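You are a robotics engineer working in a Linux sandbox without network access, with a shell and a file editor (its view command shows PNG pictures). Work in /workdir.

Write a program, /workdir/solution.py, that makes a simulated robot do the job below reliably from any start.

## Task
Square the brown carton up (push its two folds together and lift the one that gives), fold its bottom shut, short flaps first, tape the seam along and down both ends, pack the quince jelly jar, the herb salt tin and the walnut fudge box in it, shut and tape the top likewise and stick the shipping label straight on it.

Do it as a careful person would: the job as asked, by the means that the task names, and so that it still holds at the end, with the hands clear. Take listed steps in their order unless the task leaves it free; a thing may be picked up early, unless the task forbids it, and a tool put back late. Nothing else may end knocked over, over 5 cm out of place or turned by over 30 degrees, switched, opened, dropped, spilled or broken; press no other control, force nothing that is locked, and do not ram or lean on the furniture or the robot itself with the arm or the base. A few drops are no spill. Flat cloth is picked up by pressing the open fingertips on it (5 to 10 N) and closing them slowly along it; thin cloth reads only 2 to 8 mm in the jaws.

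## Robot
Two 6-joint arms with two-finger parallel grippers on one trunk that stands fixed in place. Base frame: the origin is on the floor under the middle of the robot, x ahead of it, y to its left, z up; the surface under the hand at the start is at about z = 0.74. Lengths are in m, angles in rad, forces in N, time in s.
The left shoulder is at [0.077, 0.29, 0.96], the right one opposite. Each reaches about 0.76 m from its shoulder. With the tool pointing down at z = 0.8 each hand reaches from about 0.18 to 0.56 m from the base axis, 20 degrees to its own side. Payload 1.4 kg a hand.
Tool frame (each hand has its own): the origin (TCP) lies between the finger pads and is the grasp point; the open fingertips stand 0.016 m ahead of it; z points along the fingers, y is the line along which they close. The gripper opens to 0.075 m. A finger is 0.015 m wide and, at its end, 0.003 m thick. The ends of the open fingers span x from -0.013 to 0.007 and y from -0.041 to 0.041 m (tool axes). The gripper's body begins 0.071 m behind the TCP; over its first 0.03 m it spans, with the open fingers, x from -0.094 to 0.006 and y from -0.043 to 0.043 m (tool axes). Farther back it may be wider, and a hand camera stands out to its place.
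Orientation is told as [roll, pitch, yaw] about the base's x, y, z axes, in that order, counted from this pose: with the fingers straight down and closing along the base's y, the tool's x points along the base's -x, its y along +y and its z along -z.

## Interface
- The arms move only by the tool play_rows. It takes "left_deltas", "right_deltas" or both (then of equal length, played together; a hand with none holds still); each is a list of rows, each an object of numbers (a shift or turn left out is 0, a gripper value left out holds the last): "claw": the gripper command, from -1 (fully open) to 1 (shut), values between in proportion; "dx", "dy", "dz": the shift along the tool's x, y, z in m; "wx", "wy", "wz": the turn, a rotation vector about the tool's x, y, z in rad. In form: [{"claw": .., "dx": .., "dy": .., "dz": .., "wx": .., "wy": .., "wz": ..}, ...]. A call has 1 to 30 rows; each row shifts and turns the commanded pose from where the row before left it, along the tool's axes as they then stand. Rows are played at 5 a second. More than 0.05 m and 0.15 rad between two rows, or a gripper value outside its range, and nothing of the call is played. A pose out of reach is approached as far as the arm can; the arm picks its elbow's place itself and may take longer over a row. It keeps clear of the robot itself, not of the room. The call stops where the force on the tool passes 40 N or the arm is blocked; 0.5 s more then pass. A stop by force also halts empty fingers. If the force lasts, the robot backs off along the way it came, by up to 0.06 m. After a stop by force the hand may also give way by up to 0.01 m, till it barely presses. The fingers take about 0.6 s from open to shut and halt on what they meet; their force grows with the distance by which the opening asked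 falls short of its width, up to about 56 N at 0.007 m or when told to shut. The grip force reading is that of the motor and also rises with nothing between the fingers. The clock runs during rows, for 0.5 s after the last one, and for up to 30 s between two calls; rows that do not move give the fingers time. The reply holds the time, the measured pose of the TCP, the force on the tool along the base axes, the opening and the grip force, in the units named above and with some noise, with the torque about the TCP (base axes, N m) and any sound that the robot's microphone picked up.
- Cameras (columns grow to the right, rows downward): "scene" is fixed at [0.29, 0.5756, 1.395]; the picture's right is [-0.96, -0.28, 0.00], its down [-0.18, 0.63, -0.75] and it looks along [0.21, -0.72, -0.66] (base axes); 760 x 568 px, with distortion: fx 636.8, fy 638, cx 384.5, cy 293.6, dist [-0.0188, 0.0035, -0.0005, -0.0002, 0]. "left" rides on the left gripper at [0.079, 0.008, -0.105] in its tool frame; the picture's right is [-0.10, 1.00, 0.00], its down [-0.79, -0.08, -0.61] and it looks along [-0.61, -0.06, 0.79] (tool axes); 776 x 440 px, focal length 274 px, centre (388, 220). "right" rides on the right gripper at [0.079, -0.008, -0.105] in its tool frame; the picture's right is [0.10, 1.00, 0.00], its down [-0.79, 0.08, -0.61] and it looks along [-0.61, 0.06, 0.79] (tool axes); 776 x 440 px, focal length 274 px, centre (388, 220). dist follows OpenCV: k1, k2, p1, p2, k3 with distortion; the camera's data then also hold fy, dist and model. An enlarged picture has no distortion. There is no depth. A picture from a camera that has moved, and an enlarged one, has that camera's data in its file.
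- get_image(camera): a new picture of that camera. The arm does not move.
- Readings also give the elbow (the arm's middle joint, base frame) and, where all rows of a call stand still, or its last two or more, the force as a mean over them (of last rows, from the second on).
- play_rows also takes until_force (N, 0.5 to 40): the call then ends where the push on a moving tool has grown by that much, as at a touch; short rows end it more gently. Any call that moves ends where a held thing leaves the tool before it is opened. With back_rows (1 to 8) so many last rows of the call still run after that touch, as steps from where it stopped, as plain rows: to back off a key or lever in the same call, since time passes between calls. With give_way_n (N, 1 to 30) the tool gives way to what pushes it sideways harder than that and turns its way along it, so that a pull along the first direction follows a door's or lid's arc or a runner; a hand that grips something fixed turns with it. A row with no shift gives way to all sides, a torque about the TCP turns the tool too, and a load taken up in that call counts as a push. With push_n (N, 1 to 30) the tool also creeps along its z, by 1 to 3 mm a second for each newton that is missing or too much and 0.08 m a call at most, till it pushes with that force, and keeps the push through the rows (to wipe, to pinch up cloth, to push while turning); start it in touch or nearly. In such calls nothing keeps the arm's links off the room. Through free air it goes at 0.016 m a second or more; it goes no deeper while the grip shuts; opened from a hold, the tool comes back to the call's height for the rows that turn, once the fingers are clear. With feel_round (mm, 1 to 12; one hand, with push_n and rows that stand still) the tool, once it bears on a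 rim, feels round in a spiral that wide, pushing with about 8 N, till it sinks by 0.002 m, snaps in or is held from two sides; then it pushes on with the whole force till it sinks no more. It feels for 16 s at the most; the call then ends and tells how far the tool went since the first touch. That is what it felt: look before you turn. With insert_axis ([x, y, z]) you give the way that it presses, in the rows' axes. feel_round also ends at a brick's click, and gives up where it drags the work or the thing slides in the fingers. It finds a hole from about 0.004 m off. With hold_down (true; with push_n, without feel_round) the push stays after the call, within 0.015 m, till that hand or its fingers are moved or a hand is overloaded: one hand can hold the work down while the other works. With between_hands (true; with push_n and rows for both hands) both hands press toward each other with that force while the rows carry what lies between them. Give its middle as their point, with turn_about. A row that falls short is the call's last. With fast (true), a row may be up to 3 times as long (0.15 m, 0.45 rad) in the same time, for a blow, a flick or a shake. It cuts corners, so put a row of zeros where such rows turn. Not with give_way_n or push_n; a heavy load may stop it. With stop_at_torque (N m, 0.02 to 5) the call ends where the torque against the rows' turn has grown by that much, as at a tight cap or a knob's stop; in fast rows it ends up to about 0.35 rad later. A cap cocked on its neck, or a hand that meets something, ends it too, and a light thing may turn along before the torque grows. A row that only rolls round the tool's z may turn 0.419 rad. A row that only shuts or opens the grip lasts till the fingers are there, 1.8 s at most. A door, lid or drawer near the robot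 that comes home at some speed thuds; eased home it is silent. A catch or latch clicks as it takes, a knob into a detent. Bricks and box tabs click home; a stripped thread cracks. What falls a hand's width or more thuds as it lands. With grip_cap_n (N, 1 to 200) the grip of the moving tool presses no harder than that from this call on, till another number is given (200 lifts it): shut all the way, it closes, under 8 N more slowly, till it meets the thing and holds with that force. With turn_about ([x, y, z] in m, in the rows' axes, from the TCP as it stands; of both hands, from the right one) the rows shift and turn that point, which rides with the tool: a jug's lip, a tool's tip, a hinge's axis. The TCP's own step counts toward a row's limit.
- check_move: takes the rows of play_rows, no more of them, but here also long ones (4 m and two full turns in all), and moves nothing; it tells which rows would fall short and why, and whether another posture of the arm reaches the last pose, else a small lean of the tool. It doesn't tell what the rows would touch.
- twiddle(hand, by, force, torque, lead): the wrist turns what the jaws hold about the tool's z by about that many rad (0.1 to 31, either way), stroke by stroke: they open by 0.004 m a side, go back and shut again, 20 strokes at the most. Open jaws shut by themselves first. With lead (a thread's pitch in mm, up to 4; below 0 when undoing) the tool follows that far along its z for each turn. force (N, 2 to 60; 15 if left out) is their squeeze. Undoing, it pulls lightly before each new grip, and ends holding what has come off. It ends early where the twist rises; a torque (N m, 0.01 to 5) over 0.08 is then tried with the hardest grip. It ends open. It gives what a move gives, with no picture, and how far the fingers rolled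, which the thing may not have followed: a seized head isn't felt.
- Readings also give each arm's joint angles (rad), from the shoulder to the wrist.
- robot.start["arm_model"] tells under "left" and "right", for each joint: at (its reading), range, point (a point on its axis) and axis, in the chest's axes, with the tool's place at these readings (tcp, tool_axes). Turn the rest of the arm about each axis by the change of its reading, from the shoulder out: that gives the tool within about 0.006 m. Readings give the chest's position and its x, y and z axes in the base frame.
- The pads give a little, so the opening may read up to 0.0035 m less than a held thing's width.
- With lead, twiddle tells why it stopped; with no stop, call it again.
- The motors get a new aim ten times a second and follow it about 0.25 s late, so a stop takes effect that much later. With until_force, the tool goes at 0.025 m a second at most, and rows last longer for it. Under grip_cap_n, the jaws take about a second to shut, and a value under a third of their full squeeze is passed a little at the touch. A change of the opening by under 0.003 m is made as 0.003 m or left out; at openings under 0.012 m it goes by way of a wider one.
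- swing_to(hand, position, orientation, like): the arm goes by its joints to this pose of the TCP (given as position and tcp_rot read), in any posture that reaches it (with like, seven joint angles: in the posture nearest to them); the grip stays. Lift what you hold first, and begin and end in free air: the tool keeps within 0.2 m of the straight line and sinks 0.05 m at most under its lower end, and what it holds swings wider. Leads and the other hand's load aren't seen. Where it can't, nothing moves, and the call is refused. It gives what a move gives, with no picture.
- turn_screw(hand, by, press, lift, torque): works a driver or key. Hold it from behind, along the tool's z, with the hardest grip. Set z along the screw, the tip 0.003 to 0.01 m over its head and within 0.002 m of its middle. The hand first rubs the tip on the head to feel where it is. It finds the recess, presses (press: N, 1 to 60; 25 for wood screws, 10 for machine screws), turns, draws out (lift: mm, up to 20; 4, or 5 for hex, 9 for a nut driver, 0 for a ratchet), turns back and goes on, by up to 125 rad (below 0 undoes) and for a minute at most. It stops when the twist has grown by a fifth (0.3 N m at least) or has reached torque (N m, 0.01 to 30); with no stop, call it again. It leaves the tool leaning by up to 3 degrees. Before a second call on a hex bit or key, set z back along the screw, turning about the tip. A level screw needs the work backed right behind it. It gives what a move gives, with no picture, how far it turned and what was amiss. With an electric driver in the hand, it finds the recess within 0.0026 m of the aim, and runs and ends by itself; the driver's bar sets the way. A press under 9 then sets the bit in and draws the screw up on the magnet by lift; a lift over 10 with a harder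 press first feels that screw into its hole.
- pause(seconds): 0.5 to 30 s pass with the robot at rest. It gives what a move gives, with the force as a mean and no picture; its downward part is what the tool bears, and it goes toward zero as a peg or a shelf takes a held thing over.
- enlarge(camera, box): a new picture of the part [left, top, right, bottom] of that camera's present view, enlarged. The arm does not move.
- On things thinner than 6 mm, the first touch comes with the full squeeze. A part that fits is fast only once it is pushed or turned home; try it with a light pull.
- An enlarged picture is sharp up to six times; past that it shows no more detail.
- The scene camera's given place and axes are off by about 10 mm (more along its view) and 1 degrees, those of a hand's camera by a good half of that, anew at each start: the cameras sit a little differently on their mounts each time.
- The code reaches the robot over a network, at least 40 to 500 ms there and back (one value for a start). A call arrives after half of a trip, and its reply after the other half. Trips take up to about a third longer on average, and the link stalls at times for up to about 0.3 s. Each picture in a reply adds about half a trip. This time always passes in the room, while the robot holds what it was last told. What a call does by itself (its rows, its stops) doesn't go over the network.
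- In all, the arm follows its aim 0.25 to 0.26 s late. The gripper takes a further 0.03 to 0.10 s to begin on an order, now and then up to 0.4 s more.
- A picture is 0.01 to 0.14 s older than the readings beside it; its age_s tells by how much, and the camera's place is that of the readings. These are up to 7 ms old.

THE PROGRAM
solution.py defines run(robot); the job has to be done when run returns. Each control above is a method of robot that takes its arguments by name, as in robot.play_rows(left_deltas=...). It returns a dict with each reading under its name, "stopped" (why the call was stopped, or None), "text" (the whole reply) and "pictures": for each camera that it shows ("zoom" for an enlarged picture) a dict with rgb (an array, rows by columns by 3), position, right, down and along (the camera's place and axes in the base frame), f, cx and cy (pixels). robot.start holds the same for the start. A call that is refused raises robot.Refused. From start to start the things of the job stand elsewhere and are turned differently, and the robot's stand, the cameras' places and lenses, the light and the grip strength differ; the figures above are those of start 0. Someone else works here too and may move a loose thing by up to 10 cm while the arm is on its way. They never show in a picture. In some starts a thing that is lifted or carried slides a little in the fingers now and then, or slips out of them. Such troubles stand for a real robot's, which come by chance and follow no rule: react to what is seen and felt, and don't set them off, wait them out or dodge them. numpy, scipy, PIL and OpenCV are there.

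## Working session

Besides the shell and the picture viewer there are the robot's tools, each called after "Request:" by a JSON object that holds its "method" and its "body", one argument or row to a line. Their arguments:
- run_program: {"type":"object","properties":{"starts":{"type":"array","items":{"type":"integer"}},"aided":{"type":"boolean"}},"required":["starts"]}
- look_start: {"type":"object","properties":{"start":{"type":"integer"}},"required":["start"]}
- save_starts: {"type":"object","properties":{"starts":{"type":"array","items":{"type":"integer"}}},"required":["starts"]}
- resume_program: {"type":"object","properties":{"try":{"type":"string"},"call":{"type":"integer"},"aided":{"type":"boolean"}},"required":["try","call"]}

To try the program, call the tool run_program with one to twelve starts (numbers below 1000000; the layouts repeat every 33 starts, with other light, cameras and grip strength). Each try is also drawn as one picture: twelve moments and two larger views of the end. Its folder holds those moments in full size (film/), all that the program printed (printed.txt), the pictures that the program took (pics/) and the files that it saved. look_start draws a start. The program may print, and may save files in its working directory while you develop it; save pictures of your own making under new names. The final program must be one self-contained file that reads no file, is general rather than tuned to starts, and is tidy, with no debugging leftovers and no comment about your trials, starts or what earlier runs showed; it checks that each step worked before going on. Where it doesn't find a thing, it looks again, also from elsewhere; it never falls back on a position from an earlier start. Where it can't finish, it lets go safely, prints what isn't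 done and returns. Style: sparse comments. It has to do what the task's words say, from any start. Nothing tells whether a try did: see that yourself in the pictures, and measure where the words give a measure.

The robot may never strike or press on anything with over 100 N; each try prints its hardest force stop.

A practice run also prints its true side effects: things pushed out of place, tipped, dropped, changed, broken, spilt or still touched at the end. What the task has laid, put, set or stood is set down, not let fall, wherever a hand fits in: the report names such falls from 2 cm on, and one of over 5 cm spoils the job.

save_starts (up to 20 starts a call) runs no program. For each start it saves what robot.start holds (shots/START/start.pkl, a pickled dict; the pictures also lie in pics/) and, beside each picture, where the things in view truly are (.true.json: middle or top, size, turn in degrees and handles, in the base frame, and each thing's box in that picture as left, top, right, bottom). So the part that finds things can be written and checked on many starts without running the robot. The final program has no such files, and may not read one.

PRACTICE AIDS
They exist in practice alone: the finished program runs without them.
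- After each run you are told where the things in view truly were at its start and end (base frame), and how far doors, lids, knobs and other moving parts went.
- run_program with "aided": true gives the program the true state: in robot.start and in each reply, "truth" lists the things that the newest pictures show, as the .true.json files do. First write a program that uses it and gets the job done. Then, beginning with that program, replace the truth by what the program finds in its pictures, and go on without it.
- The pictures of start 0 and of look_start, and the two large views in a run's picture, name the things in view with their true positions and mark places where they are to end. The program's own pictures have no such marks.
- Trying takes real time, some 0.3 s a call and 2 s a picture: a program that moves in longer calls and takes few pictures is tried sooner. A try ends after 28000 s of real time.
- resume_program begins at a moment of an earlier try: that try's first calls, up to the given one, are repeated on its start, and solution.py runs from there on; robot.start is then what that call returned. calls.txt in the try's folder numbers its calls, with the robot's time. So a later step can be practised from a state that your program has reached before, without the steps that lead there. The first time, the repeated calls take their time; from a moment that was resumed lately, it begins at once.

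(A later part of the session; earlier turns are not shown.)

```bash
cd /workdir; cat src/a_geom.py src/b_arm.py
```

```text
"""Squares up a carton, tapes its bottom, packs it, tapes its top and labels it."""
import cv2
import numpy as np
from scipy.ndimage import map_coordinates
from scipy.spatial.transform import Rotation

HANDS = ('left', 'right')
SIDE = {'left': -1.0, 'right': 1.0}
TABLE = 0.74
EX, EY, EZ = np.eye(3)
rad = np.radians


class Failed(Exception):
    """A step could not be done."""


def need(ok, what):
    if not ok:
        raise Failed(what)


# ---------------------------------------------------------------- geometry

def spin(axis, angle):
    c, s = np.cos(angle), np.sin(angle)
    R = np.zeros(np.shape(angle) + (3, 3))
    i, j = (axis + 1) % 3, (axis + 2) % 3
    R[..., axis, axis] = 1
    R[..., i, i] = R[..., j, j] = c
    R[..., i, j], R[..., j, i] = -s, s
    return R


def rx(angle):
    return spin(0, angle)


def ry(angle):
    return spin(1, angle)


def rz(angle):
    return spin(2, angle)


def rotv(v):
    return Rotation.from_rotvec(v).as_matrix()


def logr(R):
    return Rotation.from_matrix(R).as_rotvec()


def unit(v):
    v = np.asarray(v, float)
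    return v / np.maximum(np.linalg.norm(v, axis=-1, keepdims=True), 1e-12)


def wrap(angle, period=2 * np.pi):
    return (angle + period / 2) % period - period / 2


def pose(R, p=(0, 0, 0)):
    T = np.zeros(np.broadcast_shapes(np.shape(R)[:-2], np.shape(p)[:-1]) + (4, 4))
    T[..., :3, :3], T[..., :3, 3], T[..., 3, 3] = R, p, 1
    return T


def shift(p):
    return pose(np.eye(3), p)


def planar(x, y, yaw, z=TABLE):
    return pose(rz(yaw), [x, y, z])


def inv(T):
    R = np.swapaxes(T[..., :3, :3], -1, -2)
    return pose(R, -(R @ T[..., :3, 3:])[..., 0])


def apply(T, P):
    P = np.asarray(P, float)
    if P.ndim == 1:
        return T[..., :3, :3] @ P + T[..., :3, 3]
    return P @ np.swapaxes(T[..., :3, :3], -1, -2) + T[..., None, :3, 3]


def axes(z, x):
    """Rotation with the given z axis and its x axis as near to x as can be."""
    z = unit(z)
    x = unit(x - z * np.dot(x, z))
    return np.c_[x, np.cross(z, x), z]


def between(A, B, t):
    return pose(A[:3, :3] @ rotv(logr(A[:3, :3].T @ B[:3, :3]) * t), A[:3, 3] + (B[:3, 3] - A[:3, 3]) * t)


def gap(A, B):
    return np.linalg.norm(A[:3, 3] - B[:3, 3]), np.linalg.norm(logr(A[:3, :3].T @ B[:3, :3]))


def nudge(T, v):
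    return T @ pose(rotv(v[3:]), v[:3])


def heading(v):
    return np.arctan2(v[1], v[0])


def box(T, lo, hi):
    lo, hi = np.array(lo, float), np.array(hi, float)
    return inv(T @ shift((lo + hi) / 2)), np.abs(hi - lo) / 2, 0.0


def cylinder(T, radius, z0, z1):
    return inv(T @ shift(EZ * (z0 + z1) / 2)), EZ * abs(z1 - z0) / 2, radius


def rod(a, b, radius):
    d = np.subtract(b, a)
    return cylinder(pose(axes(d, [.3, .5, .7]), a), radius, -radius / 2, np.linalg.norm(d) + radius / 2)


def grown(solids, by):
    return {name: (frame, half + by, radius) for name, (frame, half, radius) in solids.items()}


def distance(solid, P):
    frame, half, radius = solid
    d = np.maximum(np.abs(P @ frame[:3, :3].T + frame[:3, 3]) - half, 0)
    flat = np.maximum(np.sqrt(d[..., 0] ** 2 + d[..., 1] ** 2) - radius, 0)
    return np.sqrt(flat ** 2 + d[..., 2] ** 2)


def shell(lo, hi, step):
    grid = [np.linspace(a, b, max(2, round((b - a) / step) + 1)) for a, b in zip(lo, hi)]
    P = np.stack(np.meshgrid(*grid, indexing='ij'), -1).reshape(-1, 3)
    return P[(np.isclose(P, lo) | np.isclose(P, hi)).any(1)]


def rings(centre, radius, heights, count=12):
    a = np.linspace(0, 2 * np.pi, count, endpoint=False)
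    return np.vstack([np.c_[centre[0] + radius * np.cos(a), centre[1] + radius * np.sin(a), np.full(count, z)]
                      for z in heights])
# ---------------------------------------------------------------- the arms

LOW = np.array([-2.583, -1.536, 0.035, -1.536, 0.035, -2.059])
HIGH = np.array([3.019, 2.059, 3.054, 1.536, 3.107, 2.059])
STIFFNESS = np.array([80, 80, 80, 10, 10, 10.0])
UPPER, FORE, BEND, WRIST = 0.264, 0.2523, 0.2402, 0.0737
FLANGE = np.array([0.0442, 0.0, 0.1665])
DOWN = np.diag([-1.0, 1.0, -1.0])
TIP = np.array([0.003, 0.0, 0.016])
OPEN = 0.075


def base_of(hand):
    return np.array([0.06, -0.3 * SIDE[hand], 0.96])


def chain(hand, q):
    """Tool pose, points along the arm from the shoulder to the wrist's motor, and the elbow's two sides."""
    s = SIDE[hand]
    q = np.moveaxis(q, -1, 0)
    H = rz(s * q[0])
    shoulder = base_of(hand) + H[..., 0] * 0.02
    elbow = shoulder + (H @ ry(q[1]))[..., 2] * UPPER
    wrist = elbow + (H @ ry(q[1] + q[2] - BEND))[..., 2] * FORE
    F = H @ ry(q[1] + q[2] + q[3])
    end = wrist + F[..., 2] * WRIST
    R = F @ rx(s * (q[4] - np.pi / 2)) @ rz(s * q[5])
    forearm = elbow - (H @ ry(q[1] + q[2]))[..., 0] * FORE * np.sin(BEND)
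    joints = (shoulder, elbow, forearm, wrist, end, end - F[..., 0] * 0.058)
    return pose(R, end + R @ FLANGE), joints, (elbow - H[..., 1] * 0.028, elbow + H[..., 1] * 0.028)


def fk(hand, q):
    return chain(hand, q)[0]


def ik(hand, T):
    """Joint angles, and how far they stay from their limits."""
    s, R = SIDE[hand], T[..., :3, :3]
    d = T[..., :3, 3] - R @ FLANGE - base_of(hand)
    swing = np.arctan2(d[..., 1], d[..., 0])
    Q = rz(-swing) @ R
    yaw = np.arcsin(np.clip(-Q[..., 1, 2], -1, 1))
    pitch = wrap(np.arctan2(Q[..., 0, 2], Q[..., 2, 2]) - 2.3) + 2.3
    M = rx(-yaw) @ ry(-pitch) @ Q
    r = np.hypot(d[..., 0], d[..., 1]) - 0.02 - WRIST * np.sin(pitch)
    z = d[..., 2] - WRIST * np.cos(pitch)
    span = np.hypot(r, z)
    bend = np.arccos(np.clip((span ** 2 - UPPER ** 2 - FORE ** 2) / (2 * UPPER * FORE), -1, 1))
    lean = np.arctan2(r, z) - np.arctan2(FORE * np.sin(bend), UPPER + FORE * np.cos(bend))
    q = np.stack([s * swing, lean, bend + BEND, pitch - lean - bend - BEND, s * yaw + np.pi / 2,
                  s * np.arctan2(M[..., 1, 0], M[..., 0, 0])], -1)
    return q, np.minimum(np.minimum(q - LOW, HIGH - q).min(-1), (UPPER + FORE - span) * 10)


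def levers(hand, q, point):
    """How a point of the tool moves with each joint."""
    P = apply(fk(hand, q[..., None, :] + np.r_[np.zeros((1, 6)), np.eye(6)] * 1e-6), point)
    return (P[..., 1:, :] - P[..., :1, :]) / 1e-6


def leaning(hand, q, push, point=TIP):
    """The angles that have to be asked of the soft joints for a push at q."""
    return q + levers(hand, q, point) @ push / STIFFNESS


# Sections of a finger: z, least x and thickness.
SECTIONS = np.array([[.016, -.002, .003], [0, -.018, .005], [-.02, -.038, .012], [-.037, -.057, .02],
                     [-.052, -.093, .025], [-.066, -.093, .025]])


def finger_points():
    points = []
    for z in (.016, .008, 0, -.008, -.016, -.025, -.034, -.043, -.052, -.064):
        x, thick = (np.interp(-z, -SECTIONS[:, 0], SECTIONS[:, k]) for k in (1, 2))
        points += [[u, y, z] for u in np.linspace(x, .007, 2 + int((.007 - x) / .016)) for y in (0, thick)]
    return np.array(points)


FINGER = finger_points()
PALM = np.vstack([shell([-.095, -.042, -.086], [.007, .042, -.062], .018),
                  rings([-.044, 0], .029, np.arange(-.1, -.2, -.02), 10),
                  shell([.077, -.019, -.132], [.099, .019, -.11], .02),
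                  [[x, 0, -.122] for x in np.arange(-.01, .08, .015)]])
FIXTURES = {'table': box(np.eye(4), [.2, -1, .6], [1.2, 1, TABLE]),
            'slab': box(np.eye(4), [-.3, -.39, .8], [.163, .39, .896]),
            **{hand + ' base': cylinder(shift(base_of(hand)), .065, -.07, .05) for hand in HANDS}}


def hand_points(width):
    finger = FINGER + EY * width / 2
    return np.vstack([finger, finger * [1, -1, 1], PALM])


def arm_solids(hand, T, width):
    _, joints, elbow = chain(hand, ik(hand, T)[0])
    solids = [*(rod(a, b, .042) for a, b in [*zip(joints, joints[1:]), elbow]),
              box(T, [-.095, -.042, -.086], [.007, .042, -.052]), cylinder(T @ shift([-.044, 0, 0]), .03, -.2, -.08),
              box(T, [-.015, -.019, -.132], [.099, .019, -.11])]
    for (z0, _, _), (z1, x, thick) in zip(SECTIONS[:3], SECTIONS[1:4] + [[0, 0, 0], [0, 0, 0], [-.015, 0, 0]]):
        solids += [box(T, [x, s * width / 2, z0], [.007, s * (width / 2 + thick), z1]) for s in (-1, 1)]
    return {f'{hand} arm {k}': solid for k, solid in enumerate(solids)}


def clearance(hand, q, points, solids, grace=0.0, most=0.03):
    """Least distance of the arm and of the tool's points from the solids, for each row of q."""
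    T, joints, elbow = chain(hand, q)
    spans = (np.linspace(.55, 1, 4), [1], np.linspace(.16, 1, 6), [.5, 1], [1])
    links = np.stack([*elbow, *(a + (b - a) * t for a, b, span in zip(joints, joints[1:], spans) for t in span)], 1)
    P = apply(T, points)
    middle = points.mean(0)
    radius = np.linalg.norm(points - middle, axis=1).max()
    middle = apply(T, middle)
    least = np.full(len(q), most)
    for name, solid in solids.items():
        if name != hand + ' base':
            least = np.minimum(least, distance(solid, links).min(1) - .042)
        near = np.flatnonzero(distance(solid, middle) < radius + least)
        if len(near):
            least[near] = np.minimum(least[near], (distance(solid, P[near]) + grace).min(1))
    return least


def orientations(count=6000):
    """Rotations spread evenly (a super-Fibonacci spiral)."""
    k = np.arange(count) + 0.5
    r, s = np.sqrt(k / count), np.sqrt(1 - k / count)
    a, b = 2 * np.pi * k / np.sqrt(2), 2 * np.pi * k / 1.533751168755204
    return Rotation.from_quat(np.c_[r * np.sin(a), r * np.cos(a), s * np.sin(b), s * np.cos(b)]).as_matrix()


ORIENTATIONS = orientations()
WOBBLES = rotv(np.random.default_rng(0).normal(size=(60, 3)))


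def best_of(hand, options, stages, points, grace=0.0, cost=0.0, room=0.02):
    """Rates ways to hold the tool. stages: (frame, solids[, push]); the tool stands at frame @ option in each."""
    q, margin = ik(hand, np.array([stage[0] for stage in stages])[:, None] @ options)
    for k, stage in enumerate(stages):
        if len(stage) > 2:
            q[k] = leaning(hand, q[k], stage[2])
            margin[k] = np.minimum(margin[k], ik(hand, fk(hand, q[k]))[1] + 0.15)
    reach = np.minimum(margin.min(0) / 0.3, 1)
    reach[np.abs(np.diff(q, axis=0)).max((0, 2), initial=0) > 2.5] = -1
    cost = np.broadcast_to(cost, reach.shape)
    order = np.argsort(cost - reach)
    best = (-9.0, None, -9.0)
    for part in np.array_split(order, 1 + len(order) // 24):
        merit = reach[part].copy()
        for k, (_, solids, *_) in enumerate(stages):
            alive = np.flatnonzero((merit - cost[part] > best[0]) & (merit > 0))
            if len(alive):
                free = clearance(hand, q[k, part[alive]], points, solids, grace, room)
                merit[alive] = np.minimum(merit[alive], free / room)
        k = np.argmax(merit - cost[part])
        if merit[k] - cost[part[k]] > best[0]:
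            best = (merit[k] - cost[part[k]], part[k], merit[k])
    return best[1], best[2]


def choose(hand, stages, cost, point=TIP, width=0.0, options=ORIENTATIONS):
    """Best way to touch the origins of the stages' frames with a point of the tool, and its merit (1 at best)."""
    points = hand_points(width)
    grace = np.maximum(0, 0.02 - 0.4 * np.linalg.norm(points - point, axis=1))
    for spread in (0.1, 0.04, None):
        costs = cost(options)
        options, costs = options[costs < 1], costs[costs < 1]
        holds = pose(options, -options @ point)
        k, merit = best_of(hand, holds, stages, points, grace, costs)
        if spread:
            options = options[k] @ rotv(np.r_[np.zeros((1, 3)), logr(WOBBLES) * spread])
    return holds[k], merit


def variants(R, *turns, weight=0.3):
    """R turned about each of the given axes by up to so many degrees either way, and a cost for each."""
    options = np.reshape(R, (-1, 3, 3))
    cost = np.zeros(len(options))
    for axis, most in turns:
        angles = rad(np.linspace(-most, most, 1 + 2 * min(7, round(most / 6))))
        options = (rotv(angles[:, None] * unit(axis))[:, None] @ options).reshape(-1, 3, 3)
        cost = np.hypot(weight * angles[:, None] * (45 / most) ** 0.5, cost).ravel()
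    return options, cost


def route(hand, start, goal, points, solids, room=0.022):
    """Joint angles that lead from start to goal clear of the solids, or None."""
    ends = np.array([start, goal])
    tight = np.minimum(room, clearance(hand, ends, points, solids) - 0.002)

    def free(a, b):
        q = a + (b - a) * np.linspace(0, 1, 2 + int(np.abs((b - a) * [2, 2, 2, 1, 1, .5]).max() / .05))[1:, None]
        away = np.abs(q[:, None] - ends).max(-1)
        wanted = np.minimum(room, (tight + 0.04 * np.maximum(away - 0.1, 0)).min(1))
        return (clearance(hand, q, points, solids) >= wanted).all() and fk(hand, q)[:, 0, 3].min() > 0.17

    if free(start, goal):
        return [start, goal]
    random = np.random.default_rng(1)
    trees = [[start], [goal]]
    parents = [[None], [None]]

    def grow(side, target, steps):
        k = int(np.argmin(np.linalg.norm(np.array(trees[side]) - target, axis=1)))
        for _ in range(steps):
            d = target - trees[side][k]
            step = trees[side][k] + d * min(1, 0.3 / max(np.linalg.norm(d), 1e-9))
            if not free(trees[side][k], step):
                break
            trees[side].append(step)
            parents[side].append(k)
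            k = len(trees[side]) - 1
            if np.allclose(step, target):
                return k, True
        return k, False

    for turn in range(1500):
        side = turn % 2
        middle = start + (goal - start) * random.random() + [0, -.2, -.1, 0, 0, 0]
        target = np.clip(middle + random.normal(size=6) * min(.7, .25 + turn / 300), LOW + .12, HIGH - .12)
        target[2] = max(target[2], BEND + 0.35)
        k = grow(side, target, 2)[0]
        j, met = grow(1 - side, trees[side][k], 20)
        if met:
            halves = []
            for tree, parent, i in zip(trees, parents, (j, k) if side else (k, j)):
                halves.append([])
                while i is not None:
                    halves[-1].append(tree[i])
                    i = parent[i]
            path = halves[0][::-1] + halves[1][1:]
            for _ in range(2):
                short, i = [start], 0
                while i < len(path) - 1:
                    i = next((j for j in range(len(path) - 1, i + 1, -1) if free(path[i], path[j])), i + 1)
                    short.append(path[i])
                path = [a + (b - a) * t for a, b in zip(short, short[1:]) for t in (0, .3, .7)] + [goal]
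            return short
    return None
```

```bash
cd /workdir; cat src/c_rig.py src/d_things.py dev/lab.py
```

```text
# ---------------------------------------------------------------- moving

FRICTION = np.array([.005, .019, .016, .012, .011, .009])


def timed(poses, step, turn):
    """Poses along a path, one a row, with a gentle start and end."""
    ends = np.r_[0, np.cumsum([max(d / step, a / turn, 1e-6) for d, a in map(gap, poses, poses[1:])])]
    for n in range(1, 999):
        k = np.arange(n)
        speed = np.minimum(1, np.minimum((k + 1) / 2, (n - k) ** 1.5 / 8))
        if speed.sum() >= ends[-1] or (n >= 3 and ends[-1] < 0.3):
            break
    places = np.interp(np.cumsum(speed) / speed.sum() * ends[-1], ends, np.arange(len(ends)))
    pieces = np.minimum(places.astype(int), len(poses) - 2)
    return [between(poses[i], poses[i + 1], t - i) for i, t in zip(pieces, places)]


class Arm:
    """One arm: turns wanted true poses and pushes into rows, allowing for offsets, friction and give."""
    weight, centre = 0.0, TIP

    def __init__(self, hand, reading):
        self.hand = hand
        self.offsets = np.zeros(6)
        self.mount = np.eye(4)
        self.point = TIP
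        self.carry()
        self.note(reading)
        self.jaws = self.width
        self.sync()

    def note(self, reading):
        roll, pitch, yaw = reading[self.hand + '_tcp_rot']
        self.read = pose(rz(yaw) @ ry(pitch) @ rx(roll) @ DOWN, reading[self.hand + '_position'])
        self.width = reading[self.hand + '_width']
        self.felt = np.array(reading[self.hand + '_force'], float)

    def sync(self):
        self.command, self.aim = self.read, self.now()
        self.lag, self.trim, self.push = np.zeros(6), np.zeros(6), np.zeros(3)

    def carry(self, points=(), weight=0.0, centre=TIP):
        self.load, self.weight, self.centre = np.reshape(points, (-1, 3)), weight, centre

    def joints(self):
        return ik(self.hand, self.read)[0] + self.offsets

    def now(self):
        return fk(self.hand, self.joints())

    def points(self):
        return np.vstack([hand_points(self.jaws), self.load])

    def asked(self, q, push):
        """The angles to ask for, so that the joints stand at q and the tool pushes so."""
        weighed = leaning(self.hand, q, EZ * self.weight, self.centre) - q
        return leaning(self.hand, q, push, self.point) + weighed - self.offsets

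    def row(self, T):
        q = ik(self.hand, T)[0]
        step = q - ik(self.hand, self.aim)[0]
        self.aim = T
        self.lag = np.clip(self.lag + step / 0.002, -1, 1)
        self.trim = self.trim * np.exp(-np.abs(step) / 0.05)
        D = inv(self.command) @ fk(self.hand, self.asked(q, self.push) + self.lag * FRICTION + self.trim)
        v = np.r_[D[:3, 3], logr(D[:3, :3])]
        v /= max(1, np.linalg.norm(v[:3]) / 0.0499, np.linalg.norm(v[3:]) / 0.1499)
        self.command = nudge(self.command, v)
        return dict(zip(('dx', 'dy', 'dz', 'wx', 'wy', 'wz'), map(float, v)))


class Rig:
    """Both arms, and the solids that they have to keep clear of."""

    def __init__(self, robot):
        self.robot = robot
        self.arms = {hand: Arm(hand, robot.start) for hand in HANDS}
        self.things = {}

    def __getitem__(self, hand):
        return self.arms[hand]

    def call(self, name, **arguments):
        reply = getattr(self.robot, name)(**arguments)
        if 'left_position' in reply:
            for arm in self.arms.values():
                arm.note(reply)
        return reply

    def solids(self, hand=None, without=(), **more):
        """All known solids; with a hand, those of the other arm too."""
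        solids = dict(FIXTURES)
        for thing, parts in {**self.things, **more}.items():
            if thing not in without:
                solids.update({f'{thing} {name}': part for name, part in parts.items()})
        if hand:
            other = self[other_of(hand)]
            solids.update(arm_solids(other.hand, other.aim, other.jaws))
            if len(other.load):
                solids['load'] = box(other.aim, other.load.min(0), other.load.max(0))
        return solids

    def play(self, paths, jaws=None, pushes=None, late=False, **options):
        """Follows a pose a row with each hand, while its push goes over to the one given."""
        count = max(map(len, paths.values()))
        pushes = {hand: push if np.ndim(push) == 2 else np.linspace(self[hand].push, push, count + 1)[1:]
                  for hand, push in (pushes or {}).items()}
        for hand, path in paths.items():
            need(ik(hand, np.array(path))[1].min() > -0.02, f'the {hand} hand cannot reach')
        jaws = {hand: np.atleast_1d(widths) for hand, widths in (jaws or {}).items()}
        for hand, widths in jaws.items():
            self[hand].jaws = widths[-1]
        for first in range(0, count, 30):
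            rows = {hand + '_deltas': [] for hand in paths}
            for i in range(first, min(count, first + 30)):
                for hand, path in paths.items():
                    arm = self[hand]
                    if hand in pushes:
                        arm.push = pushes[hand][i]
                    row = arm.row(path[min(i, len(path) - 1)])
                    if hand in jaws and (not late or i >= len(path) - 4):
                        row['claw'] = float(np.clip(1 - 2 * jaws[hand][min(i, len(jaws[hand]) - 1)] / OPEN, -1, 1))
                    rows[hand + '_deltas'].append(row)
            reply = self.call('play_rows', **rows, **options)
            cut = reply['stopped'] or next((key for key in reply if 'out of reach' in key), None)
            if cut:
                for hand in HANDS if reply['stopped'] else paths:
                    self[hand].sync()
                return cut
        return None

    def move(self, step=0.035, turn=0.11, jaws=None, pushes=None, **goals):
        """Straight moves through the given pose or poses of each hand."""
        paths = {hand: timed([self[hand].aim, *np.reshape(goal, (-1, 4, 4))], step, turn)
                 for hand, goal in goals.items()}
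        return self.play(paths, jaws, pushes)

    def trace(self, hand, legs):
        """Goes through legs of (pose, push, rows) without a halt between them."""
        T, push = self[hand].aim, self[hand].push
        path, pushes = [], []
        for goal, force, rows in legs:
            path += [between(T, goal, (k + 1) / rows) for k in range(rows)]
            pushes += list(np.linspace(push, force, rows + 1)[1:])
            T, push = goal, force
        return self.play({hand: path}, pushes={hand: np.array(pushes)})

    def press(self, rows=4, **pushes):
        return self.play({hand: [self[hand].aim] * rows for hand in pushes}, pushes=pushes)

    def grip(self, hand, width, **options):
        return self.play({hand: [self[hand].aim]}, {hand: width}, **options)

    def path_to(self, hand, goal, jaws, solids):
        arm = self[hand]
        q, margin = ik(hand, goal)
        need(margin > 0, f'the {hand} hand cannot reach')
        points = np.vstack([arm.points(), hand_points(jaws)[:2 * len(FINGER)]])
        corners = route(hand, ik(hand, arm.aim)[0], q, points, solids)
        need(corners, f'no free way for the {hand} hand')
        steps = [a + (b - a) * t for a, b in zip(corners, corners[1:]) for t in np.arange(12) / 12]
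        return timed(list(fk(hand, np.array(steps + [q]))), 0.042, 0.13)

    def travel(self, jaws=None, without=(), **goals):
        """Takes the hands to their goals round all that is known, together where that is safe."""
        jaws = jaws or {}
        if len(goals) == 2:
            paths = {hand: self.path_to(hand, goal, jaws.get(hand, self[hand].jaws), self.solids(None, without))
                     for hand, goal in goals.items()}
            if self.apart(paths):
                return self.play(paths, jaws, {hand: np.zeros(3) for hand in goals}, late=True)
        for hand, goal in goals.items():
            path = self.path_to(hand, goal, jaws.get(hand, self[hand].jaws), self.solids(hand, without))
            cut = self.play({hand: path}, {hand: jaws[hand]} if hand in jaws else None, {hand: np.zeros(3)},
                            late=True)
            if cut:
                return cut
        return None

    def apart(self, paths):
        for i in range(max(map(len, paths.values()))):
            left, right = (paths[hand][min(i, len(paths[hand]) - 1)] for hand in HANDS)
            solids = arm_solids('left', left, OPEN)
            if clearance('right', ik('right', right)[0][None], self['right'].points(), solids)[0] < 0.025:
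                return False
        return True

    def settle(self, *hands, tries=2, within=0.002):
        """Takes out what friction has left of the way to the aim."""
        for _ in range(tries):
            off = [h for h in hands if (np.array(gap(self[h].now(), self[h].aim)) > [within, 0.015]).any()]
            for arm in map(self.arms.get, off):
                miss = ik(arm.hand, arm.aim)[0] - arm.joints()
                large = np.abs(miss) > 0.002
                arm.trim = np.where(large, np.where(np.sign(miss) * arm.lag > 0.9, arm.trim + miss, 0), arm.trim)
                arm.lag = np.where(large, np.sign(miss), arm.lag)
            if off:
                self.play({hand: [self[hand].aim] * 2 for hand in off})


def other_of(hand):
    return 'left' if hand == 'right' else 'right'
# ---------------------------------------------------------------- the things

LONG, SHORT, CARD, FLAP = 0.21, 0.145, 0.0035, 0.0735
CREASE = {'front': 0.053, 'right': 0.049, 'back': 0.053, 'left': 0.049}
ENDS = {'bottom': -1, 'top': 1}
LID = 0.053 + CARD / 2


class Carton:
    """Frame: middle of the front wall's outside; x to the right wall, y to the top, z to the back wall."""

    def __init__(self, frame, angle, flaps=None):
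        self.frame, self.angle, self.flaps = frame, angle, dict(flaps or {})

    def but(self, frame=None, angle=None, flaps=None):
        return Carton(self.frame if frame is None else frame, self.angle if angle is None else angle,
                      {**self.flaps, **(flaps or {})})

    def wall(self, name):
        """Frame on the inside of a wall, at the fold where it begins (x along it, z inward), and its length."""
        turn, x, up, length = {'front': (0, -1, 0, LONG), 'right': (self.angle, 1, 0, SHORT),
                               'back': (np.pi, 1, 1, LONG), 'left': (np.pi + self.angle, -1, 1, SHORT)}[name]
        fold = np.array([x * LONG / 2, 0, CARD]) + up * SHORT * ry(-self.angle)[:, 0]
        return self.frame @ pose(ry(-turn), fold), length

    def flap(self, name, end, angle=None):
        """Frame in the middle of a flap's crease: y toward its free edge, z to its inner side."""
        W, length = self.wall(name)
        angle = self.flaps.get((name, end), 0) if angle is None else angle
        return W @ pose(rz(np.pi * (end == 'bottom')) @ rx(angle), [length / 2, ENDS[end] * CREASE[name], -CARD / 2])

    def panels(self):
        """Name, frame and two opposite corners of each piece of card."""
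        for name, half in CREASE.items():
            W, length = self.wall(name)
            yield name, W, [0, -half, -CARD], [length, half, 0]
            for end in ENDS:
                yield (name, end), self.flap(name, end), [CARD - length / 2, 0, -CARD / 2], \
                    [length / 2 - CARD, FLAP, CARD / 2]

    def solids(self, without=()):
        return {name: box(T, lo, hi) for name, T, lo, hi in self.panels() if name not in without}

    def middle(self):
        return apply(self.frame, EZ * CARD + SHORT / 2 * ry(-self.angle)[:, 0])


ROLLER = np.array([.1415, -.0505, .029])
GUN = np.vstack([rings([.037, .0075], .0545, (0, .029, .058), 16), rings(ROLLER, .012, (0, .029, .056), 8),
                 shell([-.1535, -.028, .014], [-.03, -.006, .044], .025)])


def gun_solids(G):
    return {'roll': cylinder(G @ shift([.037, .0075, 0]), .0545, 0, .058),
            'roller': cylinder(G @ shift(ROLLER * [1, 1, 0]), .012, 0, .056),
            'blade': box(G, [.09, -.045, 0], [.135, -.022, .056]),
            'handle': box(G, [-.1535, -.028, .014], [-.03, -.006, .044])}
"""Development harness: loads src/*.py, adds truth-based looking, marks and prints."""
import os, sys, glob, pickle, time
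for _f in sorted(glob.glob('/workdir/src/[a-z]_*.py')): exec(compile(open(_f).read(), _f, 'exec'))
np.set_printoptions(precision=3, suppress=True, linewidth=220)
DRY = bool(os.environ.get('DRY')); deg = np.degrees
def mm(v): return np.round(np.asarray(v)*1000).astype(int)
def true_carton(things):
    """Carton from one picture's truth."""
    t = {x['name'].replace('brown carton ', ''): x for x in things}
    w = [v['now'] if 'back' not in k else 180-v['now'] for k, v in t.items() if k.endswith('wall')]
    if not w: return None
    c = Carton(np.eye(4), rad(w[0])); P = []; Q = []; A = []; B = []
    for k, v in t.items():
        s = k.split()
        if k == 'brown carton': P.append(EZ*CARD/2); Q.append(v['centre'])
        elif s[-1] == 'wall':
            W, L = c.wall(s[0]); P.append(apply(W, [L/2, 0, -CARD/2])); Q.append(v['centre']); A.append(-EY); B.append(v['axis'])
        elif s[-1] == 'flap':
            F = c.flap(s[0], s[1], 0); P.append(F[:3, 3]); Q.append(v['pivot']); A.append(F[:3, 0]); B.append(v['axis']); c.flaps[s[0], s[1]] = rad(v['now'])
    P, Q = np.array(P), np.array(Q); R = Rotation.align_vectors(np.r_[Q-Q.mean(0), np.array(B)*.07], np.r_[P-P.mean(0), np.array(A)*.07])[0].as_matrix()
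    c.frame = pose(R, Q.mean(0)-R@P.mean(0)); return c
def true_solids(t):
    S = {}
    for k, v in t.items():
        if 'size' in v and 'centre' in v and 'carton' not in k:
            T = pose(rz(rad(v['yaw'])), v['centre']); s = np.array(v['size'])/2; n = k.split()[-1]
            if n == 'gun': S[n] = gun_solids(planar(*v['centre'][:2], rad(v['yaw'])))
            else: S[n] = {0: cylinder(T, s[0], -s[2], s[2]) if n in ('jar', 'tin') else box(T, -s, s)}
    return S
def describe(c):
    R = c.frame[:3, :3]
    return (f"mid={mm(c.middle())} x={R[:,0].round(2)} y={R[:,1].round(2)} wall={deg(c.angle):.1f} " +
            ' '.join(f'{k[0][0]}{k[1][0]}={deg(a):.0f}' for k, a in sorted(c.flaps.items(), key=lambda a: a[0][::-1]) if abs(a) > .03))
_Base = globals().get('Job', Rig)
class Lab(_Base):
    def __init__(s, robot):
        s.n = 0; s.truth = {}; s.newest = []; s.log = []; s.shots = []
        s.take(robot.start); _Base.__init__(s, robot)
    def take(s, r):
        if r.get('truth'):
            s.newest = r['truth']
            for t in r['truth']: s.truth[t['name']] = t
    def call(s, name, **k):
        r = _Base.call(s, name, **k); s.n += 1; s.take(r)
        if 'left_position' in r:
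            s.t = r['time']
            extra = [l for l in r['text'].split('\n') if l.strip() and not l.startswith(('time', 'left_', 'right_', 'chest', 'left joints', 'right joints'))]
            if extra: print('  TEXT', s.n, ' / '.join(extra)[:300])
        return r
    def play(s, paths, jaws=None, pushes=None, **o):
        if DRY:
            out = {}
            for h, p in paths.items():
                q = ik(h, np.array(p))[0]; P = np.vstack([hand_points(np.ravel((jaws or {}).get(h, s[h].jaws))[-1]), s[h].load])
                for k, v in s.solids(None if len(paths) == 2 else h).items():
                    d = clearance(h, q, P, {k: v}).min()
                    if d < .004: out[h[0]+':'+k.replace("carton ", "").replace("'", "")] = int(d*1000)
            if len(paths) == 2 and not s.apart(paths): out['arms'] = 0
            if out: print('  CLOSE', s.n+1, out)
        return _Base.play(s, paths, jaws, pushes, **o)
    def cheat_cal(s, path='/workdir/dev/cal3.pkl'):
        x = pickle.load(open(path, 'rb'))
        for h, k in (('left', 0), ('right', 12)):
            s[h].offsets = x[k:k+6]; s[h].mount = pose(rotv(x[k+9:k+12]), x[k+6:k+9]); s[h].sync()
    def believe(s, c): s.carton = c; s.things['carton'] = c.solids()
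    def peek(s, tag='', expect=None, cam='scene', hands=HANDS, frame=None):
        if expect is not None: s.believe(expect)
        if not DRY:
            s.call('get_image', camera=cam); c = true_carton(s.newest)
            if c is not None: s.believe(s.carton.but(c.frame, c.angle, c.flaps))
        F = s.carton.frame if frame is None else frame
        print(f'[{s.n} {getattr(s,"t",0):.0f}s] {tag}', describe(s.carton), *[f"{h[0]}:{mm(apply(inv(F)@s[h].now(),s[h].point))} e={mm(F[:3,:3].T@(apply(s[h].now(),s[h].point)-apply(s[h].aim,s[h].point)))}" for h in hands])
        return s.carton
    def check(s, ok, what):
        if not DRY: need(ok, what)
    def mark(s, name, **keep):
        s.keep = {**getattr(s, 'keep', {}), **keep}
        pickle.dump({k: v for k, v in s.__dict__.items() if k not in ('robot', 'log', 'shots')}, open(f'mark_{name}.pkl', 'wb')); print('MARK', name, 'call', s.n)
def start(robot, go, mark=None):
    if mark:
        g = Lab.__new__(Lab); g.__dict__.update(pickle.load(open(mark, 'rb'))); g.robot = robot; g.log = []; g.shots = []
        if DRY: robot.T = {h: g[h].command for h in HANDS}; robot.w = {h: g[h].width for h in HANDS}
    else: g = Lab(robot)
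    try: go(g)
    except Failed as e:
        print('FAILED', e)
        if DRY: raise
def at(T, p): return T@shift(p)
def off(R, z):
    """Angle of each rotation's z axis from a direction."""
    return np.arccos(np.clip(R[..., 2]@unit(z), -1, 1))
def told(tag, H, m, F=np.eye(4)): print(f'  {tag}: merit {m:.2f} z={(F@H)[:3,2].round(2)} x={(F@H)[:3,0].round(2)}'); return H
def why(hand, H, stages, P, grace=0.):
    for F, S, *f in stages:
        q, m = ik(hand, F@H); q = leaning(hand, q, f[0]) if f else q; d = {k: clearance(hand, q[None], P, {k: v}, grace)[0] for k, v in S.items()}; k = min(d, key=d.get)
        print(f'     p={mm((F@H)[:3,3])} z={(F@H)[:3,2].round(2)} q={q.round(2)} m={m:.2f} {k} {d[k]*1000:.0f}')
```

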